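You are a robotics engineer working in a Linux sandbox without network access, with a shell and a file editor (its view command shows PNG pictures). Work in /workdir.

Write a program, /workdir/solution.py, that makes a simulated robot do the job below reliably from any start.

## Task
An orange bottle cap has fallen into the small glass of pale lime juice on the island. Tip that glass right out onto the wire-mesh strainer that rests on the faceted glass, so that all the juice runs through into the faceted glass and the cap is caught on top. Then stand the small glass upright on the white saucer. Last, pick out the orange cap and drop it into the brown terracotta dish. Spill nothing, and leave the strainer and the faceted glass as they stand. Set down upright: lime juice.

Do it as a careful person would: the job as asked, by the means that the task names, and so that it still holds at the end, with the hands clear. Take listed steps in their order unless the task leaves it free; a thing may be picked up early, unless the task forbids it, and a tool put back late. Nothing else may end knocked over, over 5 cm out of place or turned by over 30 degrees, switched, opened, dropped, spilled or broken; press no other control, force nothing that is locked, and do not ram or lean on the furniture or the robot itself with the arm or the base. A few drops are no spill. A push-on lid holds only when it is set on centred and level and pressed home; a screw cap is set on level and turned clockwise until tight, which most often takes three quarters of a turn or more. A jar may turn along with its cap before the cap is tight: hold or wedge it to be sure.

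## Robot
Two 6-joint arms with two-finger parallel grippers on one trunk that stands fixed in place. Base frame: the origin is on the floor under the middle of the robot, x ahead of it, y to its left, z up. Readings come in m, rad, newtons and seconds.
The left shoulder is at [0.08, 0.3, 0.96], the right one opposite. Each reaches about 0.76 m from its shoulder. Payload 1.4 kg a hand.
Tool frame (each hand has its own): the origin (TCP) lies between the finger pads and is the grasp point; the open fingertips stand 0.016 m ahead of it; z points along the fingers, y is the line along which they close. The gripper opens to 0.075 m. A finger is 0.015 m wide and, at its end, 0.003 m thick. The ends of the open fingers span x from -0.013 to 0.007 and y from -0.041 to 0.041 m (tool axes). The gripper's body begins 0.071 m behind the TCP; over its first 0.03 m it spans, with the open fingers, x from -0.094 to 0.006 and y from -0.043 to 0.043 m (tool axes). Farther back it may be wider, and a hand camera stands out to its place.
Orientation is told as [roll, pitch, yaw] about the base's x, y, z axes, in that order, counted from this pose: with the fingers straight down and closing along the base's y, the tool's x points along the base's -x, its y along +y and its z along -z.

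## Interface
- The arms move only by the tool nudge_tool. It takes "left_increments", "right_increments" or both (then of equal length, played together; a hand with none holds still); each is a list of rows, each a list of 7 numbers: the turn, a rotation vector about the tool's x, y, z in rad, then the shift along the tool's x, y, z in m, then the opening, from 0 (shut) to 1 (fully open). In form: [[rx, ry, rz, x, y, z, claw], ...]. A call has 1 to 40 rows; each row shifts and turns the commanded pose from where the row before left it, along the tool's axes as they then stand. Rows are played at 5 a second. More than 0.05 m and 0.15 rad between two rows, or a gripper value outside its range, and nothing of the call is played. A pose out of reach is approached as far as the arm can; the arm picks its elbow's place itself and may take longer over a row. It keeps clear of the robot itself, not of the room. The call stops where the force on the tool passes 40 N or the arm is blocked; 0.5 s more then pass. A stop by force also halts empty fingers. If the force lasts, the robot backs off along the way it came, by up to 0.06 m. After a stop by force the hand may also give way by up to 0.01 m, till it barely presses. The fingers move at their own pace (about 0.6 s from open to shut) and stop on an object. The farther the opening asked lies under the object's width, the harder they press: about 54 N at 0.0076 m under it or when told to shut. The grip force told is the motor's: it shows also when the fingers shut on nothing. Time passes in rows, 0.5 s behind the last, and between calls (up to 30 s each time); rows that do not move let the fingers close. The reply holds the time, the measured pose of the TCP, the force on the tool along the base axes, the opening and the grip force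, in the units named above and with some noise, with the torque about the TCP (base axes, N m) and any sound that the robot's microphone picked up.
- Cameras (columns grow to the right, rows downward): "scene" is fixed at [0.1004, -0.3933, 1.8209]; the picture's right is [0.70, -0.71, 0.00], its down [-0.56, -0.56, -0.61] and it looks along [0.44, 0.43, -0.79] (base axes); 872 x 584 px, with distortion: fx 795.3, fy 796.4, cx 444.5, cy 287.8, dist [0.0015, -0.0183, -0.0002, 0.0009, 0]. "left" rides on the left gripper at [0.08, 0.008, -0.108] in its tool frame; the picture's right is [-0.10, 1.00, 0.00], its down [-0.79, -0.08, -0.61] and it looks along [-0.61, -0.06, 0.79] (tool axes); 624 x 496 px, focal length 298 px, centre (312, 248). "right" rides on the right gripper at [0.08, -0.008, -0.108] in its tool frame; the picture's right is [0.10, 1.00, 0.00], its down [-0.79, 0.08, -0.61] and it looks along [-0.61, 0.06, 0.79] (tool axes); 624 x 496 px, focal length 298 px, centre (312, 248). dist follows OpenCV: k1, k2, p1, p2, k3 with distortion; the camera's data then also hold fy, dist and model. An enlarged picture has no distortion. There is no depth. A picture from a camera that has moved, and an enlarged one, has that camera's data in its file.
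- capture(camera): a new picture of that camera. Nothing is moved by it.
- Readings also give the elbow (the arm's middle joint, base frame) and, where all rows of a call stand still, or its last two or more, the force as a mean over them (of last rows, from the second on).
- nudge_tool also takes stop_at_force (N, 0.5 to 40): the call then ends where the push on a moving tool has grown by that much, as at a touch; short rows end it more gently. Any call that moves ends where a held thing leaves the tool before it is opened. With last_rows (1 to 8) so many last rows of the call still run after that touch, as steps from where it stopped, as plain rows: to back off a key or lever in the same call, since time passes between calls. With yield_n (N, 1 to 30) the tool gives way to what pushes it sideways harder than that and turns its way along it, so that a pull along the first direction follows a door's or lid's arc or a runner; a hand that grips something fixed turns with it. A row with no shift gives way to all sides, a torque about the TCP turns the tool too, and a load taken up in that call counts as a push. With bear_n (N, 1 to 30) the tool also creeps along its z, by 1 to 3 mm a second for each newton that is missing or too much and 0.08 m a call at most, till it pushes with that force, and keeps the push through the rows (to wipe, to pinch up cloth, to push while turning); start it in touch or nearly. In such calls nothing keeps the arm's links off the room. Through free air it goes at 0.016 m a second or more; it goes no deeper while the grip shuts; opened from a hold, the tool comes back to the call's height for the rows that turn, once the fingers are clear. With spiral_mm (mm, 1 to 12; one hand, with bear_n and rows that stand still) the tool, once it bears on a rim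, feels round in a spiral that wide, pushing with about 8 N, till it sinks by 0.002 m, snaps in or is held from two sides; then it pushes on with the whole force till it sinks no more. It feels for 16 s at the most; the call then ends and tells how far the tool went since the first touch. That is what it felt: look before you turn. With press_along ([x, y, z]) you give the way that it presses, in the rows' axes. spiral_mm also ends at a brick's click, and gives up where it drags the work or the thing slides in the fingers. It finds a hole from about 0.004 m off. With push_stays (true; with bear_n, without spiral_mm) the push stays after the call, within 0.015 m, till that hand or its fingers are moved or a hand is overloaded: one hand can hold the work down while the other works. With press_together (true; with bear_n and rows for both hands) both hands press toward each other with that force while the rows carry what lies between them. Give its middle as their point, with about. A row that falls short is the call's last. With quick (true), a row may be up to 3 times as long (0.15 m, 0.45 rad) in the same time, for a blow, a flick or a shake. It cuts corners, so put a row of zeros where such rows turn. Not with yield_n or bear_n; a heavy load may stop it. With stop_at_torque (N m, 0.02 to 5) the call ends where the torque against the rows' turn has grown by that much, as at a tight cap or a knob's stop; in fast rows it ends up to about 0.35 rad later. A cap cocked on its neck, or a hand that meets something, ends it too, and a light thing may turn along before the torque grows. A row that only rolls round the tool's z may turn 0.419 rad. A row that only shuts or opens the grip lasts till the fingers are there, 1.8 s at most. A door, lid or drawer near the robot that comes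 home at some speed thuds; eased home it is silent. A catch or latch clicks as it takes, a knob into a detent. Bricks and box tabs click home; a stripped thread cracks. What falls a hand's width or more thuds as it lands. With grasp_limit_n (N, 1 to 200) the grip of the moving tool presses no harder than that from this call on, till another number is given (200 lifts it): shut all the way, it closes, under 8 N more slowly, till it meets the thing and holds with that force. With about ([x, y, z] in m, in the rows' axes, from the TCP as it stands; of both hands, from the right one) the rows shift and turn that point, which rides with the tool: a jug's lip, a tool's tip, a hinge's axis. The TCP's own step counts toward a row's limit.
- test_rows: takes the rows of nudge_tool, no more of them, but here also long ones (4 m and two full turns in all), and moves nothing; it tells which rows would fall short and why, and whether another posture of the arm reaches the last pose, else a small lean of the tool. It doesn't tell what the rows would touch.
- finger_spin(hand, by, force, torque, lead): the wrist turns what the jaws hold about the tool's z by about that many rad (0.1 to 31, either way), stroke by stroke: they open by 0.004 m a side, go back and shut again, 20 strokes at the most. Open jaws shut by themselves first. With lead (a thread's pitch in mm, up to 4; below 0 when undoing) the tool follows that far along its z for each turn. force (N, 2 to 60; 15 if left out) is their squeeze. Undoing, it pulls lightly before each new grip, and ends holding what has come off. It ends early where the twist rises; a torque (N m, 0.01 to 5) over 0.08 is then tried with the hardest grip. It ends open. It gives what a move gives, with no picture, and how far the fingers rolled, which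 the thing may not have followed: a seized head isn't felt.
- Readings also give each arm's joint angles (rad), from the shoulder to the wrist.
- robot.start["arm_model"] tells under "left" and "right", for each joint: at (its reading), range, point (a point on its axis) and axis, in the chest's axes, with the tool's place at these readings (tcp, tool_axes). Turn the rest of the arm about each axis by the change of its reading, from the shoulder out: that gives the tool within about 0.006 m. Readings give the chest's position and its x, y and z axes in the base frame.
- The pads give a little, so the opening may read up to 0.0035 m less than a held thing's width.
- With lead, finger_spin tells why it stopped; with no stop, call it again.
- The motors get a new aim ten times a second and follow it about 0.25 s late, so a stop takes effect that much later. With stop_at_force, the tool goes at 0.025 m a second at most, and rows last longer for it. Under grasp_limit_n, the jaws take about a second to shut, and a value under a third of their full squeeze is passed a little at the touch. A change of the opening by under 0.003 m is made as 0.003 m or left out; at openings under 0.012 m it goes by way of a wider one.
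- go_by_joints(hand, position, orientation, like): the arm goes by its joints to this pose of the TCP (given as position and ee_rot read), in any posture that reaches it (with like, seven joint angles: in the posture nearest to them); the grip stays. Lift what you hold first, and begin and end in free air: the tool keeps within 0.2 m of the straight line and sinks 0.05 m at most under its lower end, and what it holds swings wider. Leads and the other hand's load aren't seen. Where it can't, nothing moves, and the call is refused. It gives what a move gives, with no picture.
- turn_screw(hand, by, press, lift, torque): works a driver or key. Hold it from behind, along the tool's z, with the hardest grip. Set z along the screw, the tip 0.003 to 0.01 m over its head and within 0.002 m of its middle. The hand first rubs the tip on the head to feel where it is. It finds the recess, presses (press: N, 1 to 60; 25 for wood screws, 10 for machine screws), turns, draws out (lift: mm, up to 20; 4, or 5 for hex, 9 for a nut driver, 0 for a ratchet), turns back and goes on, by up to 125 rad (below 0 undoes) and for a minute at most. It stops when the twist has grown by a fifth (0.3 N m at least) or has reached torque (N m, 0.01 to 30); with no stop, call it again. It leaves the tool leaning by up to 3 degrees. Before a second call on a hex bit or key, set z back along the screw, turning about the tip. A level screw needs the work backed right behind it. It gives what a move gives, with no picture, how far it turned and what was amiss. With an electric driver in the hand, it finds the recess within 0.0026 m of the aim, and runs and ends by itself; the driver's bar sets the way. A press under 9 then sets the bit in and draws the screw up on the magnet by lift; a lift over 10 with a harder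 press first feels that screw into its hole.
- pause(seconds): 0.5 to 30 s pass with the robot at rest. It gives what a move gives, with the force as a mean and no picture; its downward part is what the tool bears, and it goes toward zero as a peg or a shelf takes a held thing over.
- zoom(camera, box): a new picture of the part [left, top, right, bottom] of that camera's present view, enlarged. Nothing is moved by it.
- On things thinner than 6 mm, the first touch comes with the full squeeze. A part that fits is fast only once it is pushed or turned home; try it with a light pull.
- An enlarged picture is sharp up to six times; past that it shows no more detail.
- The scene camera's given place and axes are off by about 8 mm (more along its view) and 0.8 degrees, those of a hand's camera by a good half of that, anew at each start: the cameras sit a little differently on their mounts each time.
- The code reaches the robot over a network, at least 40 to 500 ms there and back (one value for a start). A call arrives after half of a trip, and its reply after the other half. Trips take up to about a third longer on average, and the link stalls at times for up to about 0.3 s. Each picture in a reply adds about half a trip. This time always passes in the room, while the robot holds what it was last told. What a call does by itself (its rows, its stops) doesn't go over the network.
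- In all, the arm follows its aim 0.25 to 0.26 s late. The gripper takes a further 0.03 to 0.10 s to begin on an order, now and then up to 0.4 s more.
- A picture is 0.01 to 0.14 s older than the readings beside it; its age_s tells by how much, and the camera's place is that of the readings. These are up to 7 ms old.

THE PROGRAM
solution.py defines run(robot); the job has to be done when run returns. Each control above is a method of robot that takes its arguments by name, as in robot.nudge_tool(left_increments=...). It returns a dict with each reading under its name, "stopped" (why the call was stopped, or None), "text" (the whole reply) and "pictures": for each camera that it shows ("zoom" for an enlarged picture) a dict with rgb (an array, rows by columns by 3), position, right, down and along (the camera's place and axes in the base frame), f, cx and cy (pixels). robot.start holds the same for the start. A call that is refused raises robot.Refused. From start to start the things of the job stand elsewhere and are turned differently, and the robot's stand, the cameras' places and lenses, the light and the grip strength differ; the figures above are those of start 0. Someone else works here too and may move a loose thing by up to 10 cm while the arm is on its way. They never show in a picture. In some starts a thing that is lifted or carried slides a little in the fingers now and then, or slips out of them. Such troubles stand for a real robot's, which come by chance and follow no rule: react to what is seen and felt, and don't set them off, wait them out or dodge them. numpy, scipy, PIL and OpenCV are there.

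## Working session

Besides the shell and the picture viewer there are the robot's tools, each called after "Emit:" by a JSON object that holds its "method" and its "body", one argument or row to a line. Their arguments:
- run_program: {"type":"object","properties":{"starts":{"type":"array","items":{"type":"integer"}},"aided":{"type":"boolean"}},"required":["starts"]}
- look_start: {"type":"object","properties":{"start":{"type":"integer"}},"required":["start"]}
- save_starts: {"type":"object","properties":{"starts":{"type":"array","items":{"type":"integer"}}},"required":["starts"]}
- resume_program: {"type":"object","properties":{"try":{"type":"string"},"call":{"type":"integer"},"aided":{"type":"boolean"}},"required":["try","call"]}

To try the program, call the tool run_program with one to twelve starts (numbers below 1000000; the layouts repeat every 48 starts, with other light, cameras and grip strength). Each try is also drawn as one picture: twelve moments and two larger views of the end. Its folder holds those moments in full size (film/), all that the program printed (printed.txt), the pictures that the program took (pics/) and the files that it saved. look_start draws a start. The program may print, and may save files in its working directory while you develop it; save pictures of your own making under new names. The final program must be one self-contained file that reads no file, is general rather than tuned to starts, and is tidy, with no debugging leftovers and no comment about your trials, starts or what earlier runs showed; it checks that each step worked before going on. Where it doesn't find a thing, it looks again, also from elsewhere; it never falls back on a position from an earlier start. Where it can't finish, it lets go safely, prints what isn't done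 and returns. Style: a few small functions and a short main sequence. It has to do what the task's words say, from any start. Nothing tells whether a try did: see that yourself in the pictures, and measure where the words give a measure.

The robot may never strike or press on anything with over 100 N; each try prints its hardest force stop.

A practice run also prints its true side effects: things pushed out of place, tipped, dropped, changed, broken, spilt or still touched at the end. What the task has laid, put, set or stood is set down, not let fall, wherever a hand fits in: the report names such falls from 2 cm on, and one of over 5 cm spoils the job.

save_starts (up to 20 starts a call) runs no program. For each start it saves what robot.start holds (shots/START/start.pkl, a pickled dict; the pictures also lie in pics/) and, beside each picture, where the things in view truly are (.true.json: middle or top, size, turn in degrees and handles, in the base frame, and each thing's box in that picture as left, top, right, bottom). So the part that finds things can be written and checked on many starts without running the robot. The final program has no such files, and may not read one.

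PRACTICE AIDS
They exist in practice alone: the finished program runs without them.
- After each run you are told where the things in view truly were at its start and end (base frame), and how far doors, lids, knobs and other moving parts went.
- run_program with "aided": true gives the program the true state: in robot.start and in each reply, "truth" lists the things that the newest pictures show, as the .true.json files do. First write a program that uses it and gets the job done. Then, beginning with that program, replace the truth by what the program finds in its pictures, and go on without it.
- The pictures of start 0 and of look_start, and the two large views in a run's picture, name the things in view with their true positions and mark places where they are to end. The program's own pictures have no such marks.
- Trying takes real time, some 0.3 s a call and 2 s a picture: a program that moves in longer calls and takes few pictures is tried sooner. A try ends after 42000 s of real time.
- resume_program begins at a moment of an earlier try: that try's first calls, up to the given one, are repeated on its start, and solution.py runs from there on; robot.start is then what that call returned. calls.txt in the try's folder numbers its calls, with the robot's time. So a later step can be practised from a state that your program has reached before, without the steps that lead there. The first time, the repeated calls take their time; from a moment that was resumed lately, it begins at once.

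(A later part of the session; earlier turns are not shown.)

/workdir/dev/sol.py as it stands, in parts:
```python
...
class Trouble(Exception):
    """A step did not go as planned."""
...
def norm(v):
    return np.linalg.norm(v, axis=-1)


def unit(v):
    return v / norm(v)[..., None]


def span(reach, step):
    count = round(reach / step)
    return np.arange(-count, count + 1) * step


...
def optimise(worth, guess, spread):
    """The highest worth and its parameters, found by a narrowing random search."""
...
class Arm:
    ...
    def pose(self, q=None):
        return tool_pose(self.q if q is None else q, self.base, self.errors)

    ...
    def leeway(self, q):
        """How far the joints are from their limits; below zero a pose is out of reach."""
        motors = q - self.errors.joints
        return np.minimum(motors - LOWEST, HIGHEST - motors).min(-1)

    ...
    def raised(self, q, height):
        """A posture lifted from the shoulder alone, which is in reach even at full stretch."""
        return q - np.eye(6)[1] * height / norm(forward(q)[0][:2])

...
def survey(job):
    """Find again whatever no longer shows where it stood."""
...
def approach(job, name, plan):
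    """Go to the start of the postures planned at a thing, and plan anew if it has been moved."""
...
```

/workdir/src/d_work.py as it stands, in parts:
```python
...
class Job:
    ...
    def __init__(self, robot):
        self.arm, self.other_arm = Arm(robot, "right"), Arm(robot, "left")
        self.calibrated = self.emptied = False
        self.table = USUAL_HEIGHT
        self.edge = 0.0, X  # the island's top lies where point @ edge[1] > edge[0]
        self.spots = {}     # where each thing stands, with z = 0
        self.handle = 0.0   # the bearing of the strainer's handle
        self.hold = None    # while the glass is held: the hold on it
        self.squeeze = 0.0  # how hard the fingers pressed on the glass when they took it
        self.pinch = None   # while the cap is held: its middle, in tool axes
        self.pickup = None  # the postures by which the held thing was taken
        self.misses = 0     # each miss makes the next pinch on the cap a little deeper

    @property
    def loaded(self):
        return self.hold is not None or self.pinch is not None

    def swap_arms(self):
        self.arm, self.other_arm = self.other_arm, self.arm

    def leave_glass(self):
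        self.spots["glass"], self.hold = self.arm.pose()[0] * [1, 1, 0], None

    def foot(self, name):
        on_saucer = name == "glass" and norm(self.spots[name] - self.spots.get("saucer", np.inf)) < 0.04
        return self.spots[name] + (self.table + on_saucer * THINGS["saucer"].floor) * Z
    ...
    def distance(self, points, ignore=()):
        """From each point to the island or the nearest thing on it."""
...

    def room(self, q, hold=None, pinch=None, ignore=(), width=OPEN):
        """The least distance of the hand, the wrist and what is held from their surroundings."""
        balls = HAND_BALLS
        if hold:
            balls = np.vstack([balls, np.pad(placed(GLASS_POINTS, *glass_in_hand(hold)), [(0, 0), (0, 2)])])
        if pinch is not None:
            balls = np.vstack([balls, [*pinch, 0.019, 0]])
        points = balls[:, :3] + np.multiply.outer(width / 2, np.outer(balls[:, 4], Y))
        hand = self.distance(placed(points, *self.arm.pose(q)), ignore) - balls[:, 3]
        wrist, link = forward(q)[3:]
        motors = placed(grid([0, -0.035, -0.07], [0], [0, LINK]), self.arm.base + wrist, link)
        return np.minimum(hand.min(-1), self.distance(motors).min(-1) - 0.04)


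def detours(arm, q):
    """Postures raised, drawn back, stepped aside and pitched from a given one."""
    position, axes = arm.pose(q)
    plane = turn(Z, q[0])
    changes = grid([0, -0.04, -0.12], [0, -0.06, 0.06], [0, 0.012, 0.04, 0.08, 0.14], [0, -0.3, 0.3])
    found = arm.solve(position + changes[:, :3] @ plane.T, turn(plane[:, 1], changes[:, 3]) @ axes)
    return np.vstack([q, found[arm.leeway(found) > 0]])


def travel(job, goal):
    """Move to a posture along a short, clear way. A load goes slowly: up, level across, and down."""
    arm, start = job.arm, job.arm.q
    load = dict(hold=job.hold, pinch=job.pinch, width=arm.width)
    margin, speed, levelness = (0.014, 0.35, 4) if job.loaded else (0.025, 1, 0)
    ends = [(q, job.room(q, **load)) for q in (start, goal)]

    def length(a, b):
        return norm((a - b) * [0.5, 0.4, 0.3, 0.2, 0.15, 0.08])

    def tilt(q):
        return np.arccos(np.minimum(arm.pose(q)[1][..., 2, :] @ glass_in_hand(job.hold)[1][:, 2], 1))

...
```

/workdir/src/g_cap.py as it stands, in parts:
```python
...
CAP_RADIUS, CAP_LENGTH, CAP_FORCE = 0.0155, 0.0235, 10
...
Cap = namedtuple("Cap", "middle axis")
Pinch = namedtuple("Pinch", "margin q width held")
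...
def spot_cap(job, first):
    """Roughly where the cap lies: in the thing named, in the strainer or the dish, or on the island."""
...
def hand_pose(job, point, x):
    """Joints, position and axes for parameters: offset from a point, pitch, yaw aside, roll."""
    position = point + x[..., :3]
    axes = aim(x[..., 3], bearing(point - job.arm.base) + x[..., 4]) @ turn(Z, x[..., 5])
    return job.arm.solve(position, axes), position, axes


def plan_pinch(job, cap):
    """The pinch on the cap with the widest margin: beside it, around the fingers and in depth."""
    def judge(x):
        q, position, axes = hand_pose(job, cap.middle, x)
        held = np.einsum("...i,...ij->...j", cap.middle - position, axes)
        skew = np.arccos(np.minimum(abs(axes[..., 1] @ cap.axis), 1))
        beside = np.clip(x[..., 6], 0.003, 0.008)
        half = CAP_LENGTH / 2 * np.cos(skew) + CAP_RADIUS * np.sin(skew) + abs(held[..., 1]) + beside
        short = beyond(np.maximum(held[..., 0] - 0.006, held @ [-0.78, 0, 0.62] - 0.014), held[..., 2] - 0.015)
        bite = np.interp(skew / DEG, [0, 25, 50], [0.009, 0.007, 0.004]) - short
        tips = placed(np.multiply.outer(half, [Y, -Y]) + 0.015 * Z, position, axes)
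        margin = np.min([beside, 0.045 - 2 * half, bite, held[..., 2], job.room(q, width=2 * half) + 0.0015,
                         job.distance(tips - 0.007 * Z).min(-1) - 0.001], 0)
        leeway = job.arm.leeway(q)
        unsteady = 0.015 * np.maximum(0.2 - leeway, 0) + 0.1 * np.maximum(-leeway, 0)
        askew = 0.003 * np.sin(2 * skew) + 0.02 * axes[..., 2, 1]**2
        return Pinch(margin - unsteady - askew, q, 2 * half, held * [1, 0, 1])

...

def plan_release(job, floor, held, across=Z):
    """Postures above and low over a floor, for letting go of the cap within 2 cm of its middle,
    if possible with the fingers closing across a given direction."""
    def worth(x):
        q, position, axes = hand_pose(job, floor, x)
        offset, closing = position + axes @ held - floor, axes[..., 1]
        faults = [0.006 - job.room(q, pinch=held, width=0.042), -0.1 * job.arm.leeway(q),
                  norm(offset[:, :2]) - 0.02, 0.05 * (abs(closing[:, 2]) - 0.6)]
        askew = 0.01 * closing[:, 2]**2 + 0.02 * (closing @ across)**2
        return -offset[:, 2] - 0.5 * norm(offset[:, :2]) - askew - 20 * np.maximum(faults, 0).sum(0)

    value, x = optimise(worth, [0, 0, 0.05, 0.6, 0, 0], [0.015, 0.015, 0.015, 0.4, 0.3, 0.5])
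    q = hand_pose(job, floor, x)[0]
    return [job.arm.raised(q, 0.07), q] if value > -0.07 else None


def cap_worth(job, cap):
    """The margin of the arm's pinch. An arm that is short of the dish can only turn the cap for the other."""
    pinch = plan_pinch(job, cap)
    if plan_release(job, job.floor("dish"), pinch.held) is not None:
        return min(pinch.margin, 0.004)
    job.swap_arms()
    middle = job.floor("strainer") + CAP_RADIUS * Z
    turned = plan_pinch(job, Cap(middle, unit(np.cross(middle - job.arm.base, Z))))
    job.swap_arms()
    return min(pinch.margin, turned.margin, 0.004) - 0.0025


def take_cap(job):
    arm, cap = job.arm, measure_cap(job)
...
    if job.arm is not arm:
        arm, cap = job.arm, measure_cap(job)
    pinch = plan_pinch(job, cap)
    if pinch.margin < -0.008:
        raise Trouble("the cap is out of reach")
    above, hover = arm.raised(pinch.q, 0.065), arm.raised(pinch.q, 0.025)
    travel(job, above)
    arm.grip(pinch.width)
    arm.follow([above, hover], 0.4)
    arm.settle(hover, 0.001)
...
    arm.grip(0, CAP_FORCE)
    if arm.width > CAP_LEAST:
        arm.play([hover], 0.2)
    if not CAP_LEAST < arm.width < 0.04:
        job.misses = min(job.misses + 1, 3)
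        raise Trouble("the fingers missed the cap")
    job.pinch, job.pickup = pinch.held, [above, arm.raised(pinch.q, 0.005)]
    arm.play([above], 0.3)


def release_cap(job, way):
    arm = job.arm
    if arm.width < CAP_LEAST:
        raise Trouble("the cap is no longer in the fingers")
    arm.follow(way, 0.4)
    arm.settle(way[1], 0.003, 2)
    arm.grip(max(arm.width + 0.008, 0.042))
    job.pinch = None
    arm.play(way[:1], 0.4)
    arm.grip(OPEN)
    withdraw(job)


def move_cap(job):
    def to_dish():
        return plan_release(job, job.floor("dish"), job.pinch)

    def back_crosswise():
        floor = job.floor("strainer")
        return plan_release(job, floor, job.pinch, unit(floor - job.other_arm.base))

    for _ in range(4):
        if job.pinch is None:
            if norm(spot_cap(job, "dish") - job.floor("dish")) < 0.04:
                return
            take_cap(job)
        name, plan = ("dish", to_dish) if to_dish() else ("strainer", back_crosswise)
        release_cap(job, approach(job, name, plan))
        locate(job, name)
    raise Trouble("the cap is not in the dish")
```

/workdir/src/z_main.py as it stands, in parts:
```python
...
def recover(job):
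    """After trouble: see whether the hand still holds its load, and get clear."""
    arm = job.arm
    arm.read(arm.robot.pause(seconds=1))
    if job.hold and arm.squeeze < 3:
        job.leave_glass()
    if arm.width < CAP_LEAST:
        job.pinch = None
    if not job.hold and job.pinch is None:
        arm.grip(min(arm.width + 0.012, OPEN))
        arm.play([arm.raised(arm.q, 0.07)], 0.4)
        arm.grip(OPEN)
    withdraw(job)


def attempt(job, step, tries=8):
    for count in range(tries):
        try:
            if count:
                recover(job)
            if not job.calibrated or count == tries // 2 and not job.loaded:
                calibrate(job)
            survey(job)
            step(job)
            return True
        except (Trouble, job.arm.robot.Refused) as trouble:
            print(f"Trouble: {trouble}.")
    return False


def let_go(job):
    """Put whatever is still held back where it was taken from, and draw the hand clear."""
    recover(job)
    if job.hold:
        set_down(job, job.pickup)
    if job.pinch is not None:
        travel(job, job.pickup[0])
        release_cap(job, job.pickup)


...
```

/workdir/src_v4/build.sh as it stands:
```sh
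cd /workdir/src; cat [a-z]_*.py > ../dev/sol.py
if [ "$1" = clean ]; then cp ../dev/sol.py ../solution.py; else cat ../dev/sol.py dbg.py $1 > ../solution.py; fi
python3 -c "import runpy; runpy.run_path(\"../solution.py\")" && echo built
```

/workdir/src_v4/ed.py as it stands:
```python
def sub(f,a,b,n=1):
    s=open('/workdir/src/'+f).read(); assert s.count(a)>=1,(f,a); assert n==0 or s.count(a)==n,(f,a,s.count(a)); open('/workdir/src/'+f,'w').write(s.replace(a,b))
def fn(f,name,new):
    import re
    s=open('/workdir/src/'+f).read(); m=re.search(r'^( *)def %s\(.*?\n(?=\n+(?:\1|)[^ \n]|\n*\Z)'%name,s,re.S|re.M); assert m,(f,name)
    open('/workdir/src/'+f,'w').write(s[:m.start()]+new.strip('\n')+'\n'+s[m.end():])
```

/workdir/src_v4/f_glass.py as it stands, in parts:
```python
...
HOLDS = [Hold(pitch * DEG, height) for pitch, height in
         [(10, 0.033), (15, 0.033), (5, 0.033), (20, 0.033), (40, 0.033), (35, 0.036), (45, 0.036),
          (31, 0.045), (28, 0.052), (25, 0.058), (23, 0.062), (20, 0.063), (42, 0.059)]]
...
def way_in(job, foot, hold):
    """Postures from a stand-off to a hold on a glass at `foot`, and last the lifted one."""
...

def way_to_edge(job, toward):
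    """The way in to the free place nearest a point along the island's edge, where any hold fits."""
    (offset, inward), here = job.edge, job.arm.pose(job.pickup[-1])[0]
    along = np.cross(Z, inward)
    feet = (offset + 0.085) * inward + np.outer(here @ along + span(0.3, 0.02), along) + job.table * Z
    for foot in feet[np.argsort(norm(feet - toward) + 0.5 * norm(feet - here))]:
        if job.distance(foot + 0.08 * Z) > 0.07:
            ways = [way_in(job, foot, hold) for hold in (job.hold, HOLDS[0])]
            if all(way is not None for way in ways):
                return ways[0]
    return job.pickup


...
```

```bash
cd /workdir/src && python3 - <<'E'
from ed import *
fn('f_glass.py','way_to_edge','''
def way_to_edge(job, toward):
    """The way in to a free place for the held glass, where it can also be taken in the lowest hold."""
    for foot in free_places(job, toward):
        ways = [way_in(job, foot, hold) for hold in (job.hold, HOLDS[0])]
        if all(way is not None for way in ways):
            return ways[0]
    return job.pickup
''')
sub('d_work.py','''def detours(arm, q):''','''def free_places(job, toward):
    """Places for the load along the island's edge, where the hand fits at any pitch, the best first."""
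    (offset, inward), here = job.edge, job.arm.pose(job.pickup[-1])[0]
    along = np.cross(Z, inward)
    places = (offset + 0.085) * inward + np.outer(here @ along + span(0.3, 0.02), along) + job.table * Z
    places = places[job.distance(places + 0.08 * Z) > 0.07]
    return places[np.argsort(norm(places - toward) + 0.5 * norm(places - here))]


def detours(arm, q):''')
sub('d_work.py','''        if pinch is not None:
            balls = np.vstack([balls, [*pinch, 0.019, 0]])''','''        if cap:
            balls = np.vstack([balls, [*cap.middle, 0.019, 0]])''')
sub('d_work.py','hold=None, pinch=None,','hold=None, cap=None,')
sub('d_work.py','pinch=job.pinch','cap=job.cap')
sub('d_work.py','self.pinch = None   # while the cap is held: its middle, in tool axes','self.cap = None     # while the cap is held: its middle and axis, in tool axes')
sub('d_work.py','''    @property
    def loaded(self):
        return self.hold is not None or self.pinch is not None

''','')
sub('d_work.py','if job.loaded else','if job.hold or job.cap else')
sub('z_main.py','and not job.loaded:','and not (job.hold or job.cap):')
sub('z_main.py','if not job.hold and job.pinch is None:','if not (job.hold or job.cap):')
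sub('z_main.py','if job.pinch is not None:','if job.cap:')
sub('z_main.py','job.pinch = None','job.cap = None')
sub('g_cap.py','''        return Pinch(margin - unsteady - askew, q, 2 * half, held * [1, 0, 1])''','''        return Pinch(margin - unsteady - askew, q, 2 * half, Cap(held * [1, 0, 1], cap.axis @ axes))''')
fn('g_cap.py','plan_release','''
def plan_release(job, floor, held, axis=None):
    """Postures above and low over a floor, for letting go of the cap within 2 cm of its middle
    and, if an axis is given, turned as nearly as possible to lie along it."""
    def worth(x, weight):
        q, position, axes = hand_pose(job, floor, x)
        offset, slant = position + axes @ held.middle - floor, axes[..., 2, 1]
        faults = [0.006 - job.room(q, cap=held, width=0.042), -0.1 * job.arm.leeway(q),
                  norm(offset[..., :2]) - 0.02, 0.05 * (abs(slant) - 0.6)]
        cost = offset[..., 2] + 0.5 * norm(offset[..., :2]) + 0.02 * slant**2 + 20 * np.maximum(faults, 0).sum(0)
        return -cost if axis is None else weight * (axes @ held.axis @ axis)**2 - cost

    best = optimise(lambda x: worth(x, 0.04), [0, 0, 0.05, 0.6, 0, 0], [0.015, 0.015, 0.015, 0.4, 0.3, 0.5])[1]
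    q = hand_pose(job, floor, best)[0]
    return [job.arm.raised(q, 0.07), q] if worth(best, 0) > -0.068 else None
''')
fn('g_cap.py','cap_worth','''
def crosswise(job, arm):
    """The cap as an arm can best pinch it on the strainer: lying across the arm."""
    middle = job.floor("strainer") + CAP_RADIUS * Z
    return Cap(middle, unit(np.cross(middle - arm.base, Z)))


def cap_worth(job, cap):
    """The margin of the arm's pinch. An arm that is short of the dish can only hand the cap over."""
    pinch = plan_pinch(job, cap)
    if plan_release(job, job.floor("dish"), pinch.held):
        return min(pinch.margin, 0.004)
    job.swap_arms()
    second = plan_pinch(job, crosswise(job, job.arm))
    job.swap_arms()
    return min(pinch.margin, max(second.margin, 0.002), 0.004) - 0.0025
''')
sub('g_cap.py','job.pinch, job.pickup = pinch.held','job.cap, job.pickup = pinch.held')
sub('g_cap.py','    job.pinch = None','    job.cap = None')
fn('g_cap.py','move_cap','''
def hand_over(job):
    """Leave the cap for the other arm: lying across it on the strainer, or else upright on the island."""
    across = crosswise(job, job.other_arm)
    goals = [(place, Z) for place in free_places(job, job.other_arm.base)]
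    if abs(job.arm.pose(job.pickup[-1])[1][2] @ job.cap.axis) < 0.9 and norm(across.middle - job.other_arm.base) < 0.72:
        goals.insert(0, (job.floor("strainer"), across.axis))
    for floor, axis in goals:
        if way := plan_release(job, floor, job.cap, axis):
            travel(job, way[0])
            return release_cap(job, way)
    raise Trouble("there is no place to hand the cap over")


def move_cap(job):
    def to_dish():
        return plan_release(job, job.floor("dish"), job.cap)

    for _ in range(4):
        if not job.cap:
            if norm(spot_cap(job, "dish") - job.floor("dish")) < 0.04:
                return
            take_cap(job)
        if to_dish():
            release_cap(job, approach(job, "dish", to_dish))
        else:
            hand_over(job)
        survey(job)
    raise Trouble("the cap is not in the dish")
''')
E
grep -n "\.pinch\b" [a-z]_*.py dbg.py; sh build.sh; cat mkres.py; cat body1.py; grep -n "^18[5-9]\|^19[0-9]" ../runs/035_start105/calls.txt | cut -c1-60; grep "release_cap" ../runs/035_start105/dbg.txt | head -2
```

```text
built
# usage: mkres.py bodyfile run:call ...   -> builds solution.py that restores the job and runs body(job)
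import sys,pickle,base64,os
os.system('sh /workdir/src/build.sh'); sys.path.insert(0,'/workdir/dev')
from an import *
S=[]
for a in sys.argv[2:]:
    run,n=a.split(':'); L=load(run); i=[k for k,e in enumerate(L) if e['n']==int(n)][0]
    k=max(k for k in range(i+1) if 'right_position' in L[k]['reply'])
    S.append((np.r_[L[k]['reply']['right_position'],L[k]['reply']['left_position']],L[min(i+1,len(L)-1)]['state'],int(n)))
open('/workdir/solution.py','a').write('''
import base64
STATES=pickle.loads(base64.b64decode(%r))
%s
def _run(robot):
    job=Job(robot); here=np.r_[robot.start['right_position'],robot.start['left_position']]
    _,st,NCALL[0]=min(STATES,key=lambda s:norm(s[0]-here)); d,side,arms=pickle.loads(st); vars(job).update(d)
    for s,v in arms.items():
        a=job.arms[s]; vars(a).update(v); a.errors=Errors(*a.errors); a.read(robot.start)
    job.arm=job.arms[side]; job.hold=job.hold and Hold(*job.hold); body(job)
'''%(base64.b64encode(pickle.dumps(S)),open(sys.argv[1]).read()))
def body(job):
    job.calibrated=True; withdraw(job); attempt(job,move_cap,4)
185:185 345.4 s nudge_tool
186:186 346.2 s nudge_tool
187:187 346.3 s capture
188:188 346.4 s zoom
189:189 348.3 s nudge_tool
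190:190 349.1 s nudge_tool
191:191 350.5 s nudge_tool
192:192 352.5 s nudge_tool
193:193 354.7 s nudge_tool
194:194 360.4 s nudge_tool
195:195 361.1 s nudge_tool
196:196 361.2 s capture
197:197 361.6 s zoom
198:198 361.8 s capture
199:199 361.9 s zoom
[161 295s] release_cap None
[195 361s] release_cap None
```

```bash
cd /workdir/src && wc -l *.py && cat g_cap.py z_main.py
```

```text
   70 a_geom.py
  158 b_arm.py
    2 body1.py
    8 body2.py
   12 body3.py
  133 c_view.py
  165 d_work.py
   56 dbg.py
  179 e_look.py
    6 ed.py
  223 f_glass.py
  210 g_cap.py
   14 loop.py
   20 mkres.py
   10 moved.py
    9 slip.py
   59 z_main.py
 1334 total
# ------------------------------------------------------------------ the cap

CAP_RADIUS, CAP_LENGTH, CAP_FORCE = 0.0155, 0.0235, 10
CAP_LEAST = 0.012  # fingers that shut further than this do not hold the cap
CAP_RIMS = circles((CAP_RADIUS, -CAP_LENGTH / 2), (CAP_RADIUS, CAP_LENGTH / 2), count=24)
Cap = namedtuple("Cap", "middle axis")
Pinch = namedtuple("Pinch", "margin q width held")


def cap_near(view, point):
    """Roughly where a close-up of a point shows the cap, or None."""
    if view.shows(point):
        view = view.zoom(point, 0.06)
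        if (patch := view.orange_patch(point, 0.04)) is not None:
            return view.level(view.ray(patch.mean(0)), point[2])
    return None


def spot_cap(job, first):
    """Roughly where the cap lies: in the thing named, in the strainer or the dish, or on the island."""
    likely = [job.floor(name) + CAP_RADIUS * Z for name in dict.fromkeys([first, "strainer", "dish"])]
    low = job.foot("strainer") + CAP_RADIUS * Z
    for view in look_around(job, likely[:1]):
        patch = view.orange_patch(low, 0.55)
        stray = [] if patch is None else [view.level(view.ray(patch.mean(0)), low[2])]
        for point in likely + [point for point in stray if norm(point - list(BASES.values())).min() < 0.72]:
            if (place := cap_near(view, point)) is not None:
                return place
    raise Trouble("the cap is nowhere to be seen")


def cap_outline(view, guess, window):
    """The corners of the cap's orange outside, and of its dark inside as seen through a round window."""
    patch = view.orange_patch(guess, 0.035)
    if patch is None:
        return None
    blue = cv2.GaussianBlur(view.data["rgb"][..., 2], (0, 0), 0.0004 * view.scale(guess))
    inside = cv2.fillConvexPoly(0 * blue, view.pixels(window + circles((0.029, 0))).astype(np.int32), 1)
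    mask = cv2.fillConvexPoly(inside * (blue < 0.55 * np.percentile(blue[inside > 0], 70)), patch, 1)
    brush = cv2.getStructuringElement(cv2.MORPH_ELLIPSE, (2 * int(0.002 * view.scale(guess)) + 1,) * 2)
    parts = cv2.connectedComponents(cv2.fillConvexPoly(cv2.morphologyEx(mask, cv2.MORPH_OPEN, brush), patch, 1))[1]
    return cv2.convexHull(np.argwhere(parts.T == parts.T[tuple(patch[0])]))[:, 0]


def fit_cap(job, views, guess):
    """The cap's middle and axis, fitted to its outlines, of which the strainer's ring may hide parts."""
    ring, sides = job.floor("strainer") + RING_HEIGHT * Z, circles((1, 0), count=32)[:, :2].T
    caught = guess[2] > job.table + 0.05
    outlines = []
    for view in views:
        if (patch := cap_outline(view, guess, ring if caught else guess)) is not None:
            crossings = np.array([view.level(view.ray(pixel), ring[2]) for pixel in patch[(patch @ sides).argmax(0)]])
            outlines.append((view, (patch @ sides).max(0), caught & (norm(crossings - ring) > 0.0275)))
    if not outlines:
        raise Trouble("the cap is not in plain view")

    def worth(x):
        rims = placed(CAP_RIMS, x[:, :3], aim(x[:, 3], x[:, 4]))
        cost = abs(rims[..., 2].min(1) - (job.floor("strainer")[2] if caught else job.table)) / 0.005
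        for view, seen, hidden in outlines:
            gaps = ((view.pixels(rims) @ sides).max(1) - seen) / view.scale(guess)
            cost += (np.log1p(abs(gaps) / 0.0005) * np.where(gaps < 0, 2, ~hidden)).mean(1)
        return -cost - np.minimum(abs(np.sin(2 * x[:, 3])) / 2, 0.15)

    fits = [optimise(worth, [*guess, pitch, yaw], [0.003, 0.003, 0.002, 0.1, 0.6 + pitch])
            for pitch, yaw in [(0, 0), (0, 1.6), (0.7, 0), (0.7, 3.1), (1.57, 0)]]
    x = max(fits, key=lambda fit: fit[0])[1]
    return Cap(x[:3], aim(*x[3:])[:, 2])


def measure_cap(job):
    """Look at the cap with the scene camera, and with the hand's from either side."""
    withdraw(job)
    guess = spot_cap(job, "strainer")
    views = [View(job.arm, "scene").zoom(guess, 0.06)]
    for side in (1, -1):
        travel(job, viewpoint(job, [guess], (0, 0.4, 1.1, 0.7, 0.4 * side, -1.6 * side), 0.4))
        views.append(View(job.arm, job.arm.side).zoom(guess, 0.06))
    return fit_cap(job, views, guess)


def hand_pose(job, point, x):
    """Joints, position and axes for parameters: offset from a point, pitch, yaw aside, roll."""
    position = point + x[..., :3]
    axes = aim(x[..., 3], bearing(point - job.arm.base) + x[..., 4]) @ turn(Z, x[..., 5])
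    return job.arm.solve(position, axes), position, axes


def plan_pinch(job, cap):
    """The pinch on the cap with the widest margin: beside it, around the fingers and in depth."""
    def judge(x):
        q, position, axes = hand_pose(job, cap.middle, x)
        held = np.einsum("...i,...ij->...j", cap.middle - position, axes)
        skew = np.arccos(np.minimum(abs(axes[..., 1] @ cap.axis), 1))
        beside = np.clip(x[..., 6], 0.003, 0.008)
        half = CAP_LENGTH / 2 * np.cos(skew) + CAP_RADIUS * np.sin(skew) + abs(held[..., 1]) + beside
        short = beyond(np.maximum(held[..., 0] - 0.006, held @ [-0.78, 0, 0.62] - 0.014), held[..., 2] - 0.015)
        bite = np.interp(skew / DEG, [0, 25, 50], [0.009, 0.007, 0.004]) - short
        tips = placed(np.multiply.outer(half, [Y, -Y]) + 0.015 * Z, position, axes)
        margin = np.min([beside, 0.045 - 2 * half, bite, held[..., 2], job.room(q, width=2 * half) + 0.0015,
                         job.distance(tips - 0.007 * Z).min(-1) - 0.001], 0)
        leeway = job.arm.leeway(q)
        unsteady = 0.015 * np.maximum(0.2 - leeway, 0) + 0.1 * np.maximum(-leeway, 0)
        askew = 0.003 * np.sin(2 * skew) + 0.02 * axes[..., 2, 1]**2
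        return Pinch(margin - unsteady - askew, q, 2 * half, Cap(held * [1, 0, 1], cap.axis @ axes))

    spread = [0.006, 0.006, 0.006, 0.4, 0.5, 0.8, 0.002]
    return judge(optimise(lambda x: judge(x).margin, [0, 0, 0.012, 0.8, 0, 0, 0.004], spread)[1])


def plan_release(job, floor, held, axis=None):
    """Postures above and low over a floor, for letting go of the cap within 2 cm of its middle
    and, if an axis is given, turned as nearly as possible to lie along it."""
    def worth(x, weight):
        q, position, axes = hand_pose(job, floor, x)
        offset, slant = position + axes @ held.middle - floor, axes[..., 2, 1]
        faults = [0.006 - job.room(q, cap=held, width=0.042), -0.1 * job.arm.leeway(q),
                  norm(offset[..., :2]) - 0.02, 0.05 * (abs(slant) - 0.6)]
        cost = offset[..., 2] + 0.5 * norm(offset[..., :2]) + 0.02 * slant**2 + 20 * np.maximum(faults, 0).sum(0)
        return -cost if axis is None else weight * (axes @ held.axis @ axis)**2 - cost

    best = optimise(lambda x: worth(x, 0.04), [0, 0, 0.05, 0.6, 0, 0], [0.015, 0.015, 0.015, 0.4, 0.3, 0.5])[1]
    q = hand_pose(job, floor, best)[0]
    return [job.arm.raised(q, 0.07), q] if worth(best, 0) > -0.068 else None


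def crosswise(job, arm):
    """The cap as an arm can best pinch it on the strainer: lying across the arm."""
    middle = job.floor("strainer") + CAP_RADIUS * Z
    return Cap(middle, unit(np.cross(middle - arm.base, Z)))


def cap_worth(job, cap):
    """The margin of the arm's pinch. An arm that is short of the dish can only hand the cap over."""
    pinch = plan_pinch(job, cap)
    if plan_release(job, job.floor("dish"), pinch.held):
        return min(pinch.margin, 0.004)
    job.swap_arms()
    second = plan_pinch(job, crosswise(job, job.arm))
    job.swap_arms()
    return min(pinch.margin, max(second.margin, 0.002), 0.004) - 0.0025


def take_cap(job):
    arm, cap = job.arm, measure_cap(job)
    choose_arm(job, lambda: cap_worth(job, cap), 0.0007 * (1 - job.misses))
    if job.arm is not arm:
        arm, cap = job.arm, measure_cap(job)
    pinch = plan_pinch(job, cap)
    if pinch.margin < -0.008:
        raise Trouble("the cap is out of reach")
    above, hover = arm.raised(pinch.q, 0.065), arm.raised(pinch.q, 0.025)
    travel(job, above)
    arm.grip(pinch.width)
    arm.follow([above, hover], 0.4)
    arm.settle(hover, 0.001)
    arm.lower(hover, arm.raised(pinch.q, -0.001 * job.misses))
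    arm.grip(0, CAP_FORCE)
    if arm.width > CAP_LEAST:
        arm.play([hover], 0.2)
    if not CAP_LEAST < arm.width < 0.04:
        job.misses = min(job.misses + 1, 3)
        raise Trouble("the fingers missed the cap")
    job.cap, job.pickup = pinch.held, [above, arm.raised(pinch.q, 0.005)]
    arm.play([above], 0.3)


def release_cap(job, way):
    arm = job.arm
    if arm.width < CAP_LEAST:
        raise Trouble("the cap is no longer in the fingers")
    arm.follow(way, 0.4)
    arm.settle(way[1], 0.003, 2)
    arm.grip(max(arm.width + 0.008, 0.042))
    job.cap = None
    arm.play(way[:1], 0.4)
    arm.grip(OPEN)
    withdraw(job)


def hand_over(job):
    """Leave the cap for the other arm: lying across it on the strainer, or else upright on the island."""
    across = crosswise(job, job.other_arm)
    goals = [(place, Z) for place in free_places(job, job.other_arm.base)]
    if abs(job.arm.pose(job.pickup[-1])[1][2] @ job.cap.axis) < 0.9 and norm(across.middle - job.other_arm.base) < 0.72:
        goals.insert(0, (job.floor("strainer"), across.axis))
    for floor, axis in goals:
        if way := plan_release(job, floor, job.cap, axis):
            travel(job, way[0])
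            return release_cap(job, way)
    raise Trouble("there is no place to hand the cap over")


def move_cap(job):
    def to_dish():
        return plan_release(job, job.floor("dish"), job.cap)

    for _ in range(4):
        if not job.cap:
            if norm(spot_cap(job, "dish") - job.floor("dish")) < 0.04:
                return
            take_cap(job)
        if to_dish():
            release_cap(job, approach(job, "dish", to_dish))
        else:
            hand_over(job)
        survey(job)
    raise Trouble("the cap is not in the dish")


# ------------------------------------------------------------------ the job

STEPS = {"strain the juice": strain_juice, "stand the glass on the saucer": stand_on_saucer,
         "put the cap in the dish": move_cap}


def recover(job):
    """After trouble: see whether the hand still holds its load, and get clear."""
    arm = job.arm
    arm.read(arm.robot.pause(seconds=1))
    if job.hold and arm.squeeze < 3:
        job.leave_glass()
    if arm.width < CAP_LEAST:
        job.cap = None
    if not (job.hold or job.cap):
        arm.grip(min(arm.width + 0.012, OPEN))
        arm.play([arm.raised(arm.q, 0.07)], 0.4)
        arm.grip(OPEN)
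    withdraw(job)


def attempt(job, step, tries=8):
    for count in range(tries):
        try:
            if count:
                recover(job)
            if not job.calibrated or count == tries // 2 and not (job.hold or job.cap):
                calibrate(job)
            survey(job)
            step(job)
            return True
        except (Trouble, job.arm.robot.Refused) as trouble:
            print(f"Trouble: {trouble}.")
    return False


def let_go(job):
    """Put whatever is still held back where it was taken from, and draw the hand clear."""
    recover(job)
    if job.hold:
        set_down(job, job.pickup)
    if job.cap:
        travel(job, job.pickup[0])
        release_cap(job, job.pickup)


def run(robot):
    job, left = Job(robot), list(STEPS)
    try:
        for arm in job.other_arm, job.arm:
            arm.play([np.r_[arm.q[0], arm.rest[1:]], arm.rest])
        while left and attempt(job, STEPS[left[0]]):
            left.pop(0)
        if left:
            let_go(job)
    except (Trouble, robot.Refused) as trouble:
        print(f"Trouble: {trouble}.")
    if left:
        print("Not done: " + "; ".join(left) + ".")
```

```bash
cd /workdir/src && cat build.sh mkres.py body1.py dbg.py; cat ../dev/rp.sh; ls /workdir /workdir/tries 2>/dev/null | tail -40
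```

```text
cd /workdir/src; cat [a-z]_*.py > ../dev/sol.py
if [ "$1" = clean ]; then cp ../dev/sol.py ../solution.py; else cat ../dev/sol.py dbg.py $1 > ../solution.py; fi
python3 -c "import runpy; runpy.run_path(\"../solution.py\")" && echo built
# usage: mkres.py bodyfile run:call ...   -> builds solution.py that restores the job and runs body(job)
import sys,pickle,base64,os
os.system('sh /workdir/src/build.sh'); sys.path.insert(0,'/workdir/dev')
from an import *
S=[]
for a in sys.argv[2:]:
    run,n=a.split(':'); L=load(run); i=[k for k,e in enumerate(L) if e['n']==int(n)][0]
    k=max(k for k in range(i+1) if 'right_position' in L[k]['reply'])
    S.append((np.r_[L[k]['reply']['right_position'],L[k]['reply']['left_position']],L[min(i+1,len(L)-1)]['state'],int(n)))
open('/workdir/solution.py','a').write('''
import base64
STATES=pickle.loads(base64.b64decode(%r))
%s
def _run(robot):
    job=Job(robot); here=np.r_[robot.start['right_position'],robot.start['left_position']]
    _,st,NCALL[0]=min(STATES,key=lambda s:norm(s[0]-here)); d,side,arms=pickle.loads(st); vars(job).update(d)
    for s,v in arms.items():
        a=job.arms[s]; vars(a).update(v); a.errors=Errors(*a.errors); a.read(robot.start)
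    job.arm=job.arms[side]; job.hold=job.hold and Hold(*job.hold); body(job)
'''%(base64.b64encode(pickle.dumps(S)),open(sys.argv[1]).read()))
def body(job):
    job.calibrated=True; withdraw(job); attempt(job,move_cap,4)


# ======== dev only
import pickle, traceback, time, sys
np.set_printoptions(precision=1, suppress=True, linewidth=200)
LOG=[]; TR={}; JOB=[]; OUT=open('dbg.txt','w'); NCALL=[0,0.0]
def P(*a): print('[%d %.0fs]'%tuple(NCALL),*a,file=OUT,flush=True)
def plain(o): return {a:tuple(b) if isinstance(b,tuple) else b for a,b in vars(o).items() if a not in('arm','arms','other_arm','scene','robot')}
class Proxy:
    def __init__(s,r): s._r=r; TR.update({x['name']:x for x in r.start.get('truth') or []})
    def __getattr__(s,n):
        f=getattr(s._r,n)
        if n in('start','Refused'): return f
        def g(**k):
            r=f(**k); NCALL[0]+=1; NCALL[1]=r.get('t',NCALL[1]); T={x['name']:x for x in r.get('truth') or []}; TR.update(T)
            j=JOB[0]; st=[fr.name for fr in traceback.extract_stack() if fr.name not in('w','g','run','<module>','send','__init__')][-4:]
            extra=[l for l in r['text'].split('\n') if not l.startswith(('left','right','chest','t:')) and 'so far' not in l and 'stopped in' not in l]
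            if n=='nudge_tool' and (r['stopped'] or extra): P('REPLY',r['stopped'],extra,st)
            LOG.append(dict(n=NCALL[0],call=n,kw=k,t=NCALL[1],truth=T,stack=st,reply={a:b for a,b in r.items() if a not in('truth','text')},
              state=pickle.dumps((plain(j),j.arm.side,{k_:plain(m) for k_,m in j.arms.items()}))))
            return r
        return g
_init=Job.__init__
def init(s,r): JOB.append(s); _init(s,r); s.arms={'left':s.other_arm,'right':s.arm}
Job.__init__=init
def wrap(name,show=lambda r,*a,**k:r):
    f=globals()[name]
    def w(*a,**k):
        t=time.process_time()
        try: r=f(*a,**k)
        except Trouble as e: P(name,'TROUBLE',e); raise
        try: P(name,*[x for x in a if isinstance(x,str)],show(r,*a,**k))
        except Exception as e: P(name,'dbg',repr(e))
        return r
    globals()[name]=w
def capinfo(c,j):
    o='at %s axis %d el %d'%((c.middle-j.foot('strainer'))*1e3,bearing(c.axis)/DEG%180,np.arcsin(abs(c.axis[2]))/DEG)
    if 'bottle cap' in TR: t=TR['bottle cap']; o+=' true %s axis %d tilt %d'%((np.array(t['centre'])-TR['faceted glass']['centre']+0.045*Z)*1e3,(t['yaw']+90)%180,t['tilt'])
    return o
def pininfo(p,j,c):
    R=j.arm.pose(p.q)[1]; return '%s margin %.1f w %.1f held %s pitch %d tilt %d skew %d'%(j.arm.side,p.margin*1e3,p.width*1e3,p.held*1e3,np.arcsin(-R[2,2])/DEG,np.arcsin(R[2,1])/DEG,np.arccos(abs(R[:,1]@c.axis))/DEG)
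def holdinfo(h,j):
    f,A=glass_in_hand(h); p,R=j.arm.pose(); g=TR.get('lime juice glass'); o='%d %.0f %.0f (was %d %.0f) fit %s %d'%(h.pitch/DEG,h.height*1e3,h.ahead*1e3,j.hold.pitch/DEG,j.hold.height*1e3,((f+0.036*A[:,2])*1e3).round()[[0,2]],np.arccos(R[2]@A[:,2])/DEG)
    if g: o+=' true %s %d'%(((np.array(g['centre'])-TR['faceted glass']['centre']+0.045*Z+j.foot('strainer')-p)@R*1e3).round()[[0,2]],g['tilt'])
    return o
for n_,s_ in dict(gauge_hold=holdinfo,still_there=None,take_glass=lambda r,j,*a,**k:(round(j.hold.pitch/DEG),j.arm.width),set_down=None,put_aside=None,strain_juice=None,stand_on_saucer=None,pour_rank=None,recover=None,
  take_cap=lambda r,j:j.arm.width,release_cap=None,measure_cap=lambda r,j,*a:capinfo(r,j),plan_pinch=pininfo,spot_cap=lambda r,j,*a:(r-j.foot('strainer'))*1e3,
  search=lambda r,*a:bool(r),adjust=lambda r,j,s,*a:(len(s),float(abs(r).max().round(1)),float(r.std().round(2))),
  calibrate=lambda r,j:(j.arm.side,str(np.concatenate(j.arm.errors)*1000),'%.4f edge %.3f %d hdl %d'%(j.table,j.spots['glass']@j.edge[1]-j.edge[0],bearing(j.edge[1])/DEG,j.handle/DEG))).items():
    if n_ in globals(): wrap(n_,*([s_] if s_ else []))
for k_,f_ in STEPS.items(): STEPS[k_]=globals()[f_.__name__]
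_run=run
def run(robot):
    try: _run(Proxy(robot))
    except Exception: P('CRASH',' '.join(traceback.format_exc().split())[-330:]); print('CRASH',traceback.format_exc().strip().split('\n')[-1])
    pickle.dump(LOG,open('log.pkl','wb'))
cd /workdir/dev; R=${1:-$(ls ../runs | tail -1 | cut -c1-3)}
python3 rep.py $R REPLY "take_glass (" "calibrate (" | grep -v "stand_on\|strain_j" | sed 's/measure_cap at/cap/; s/plan_pinch //; s/gauge_hold/gauge/; s/  */ /g' | cut -c1-135
/workdir:
dev
pics
runs
shots
solution.py
src
src_v1
src_v2
src_v3
src_v4
start0
```

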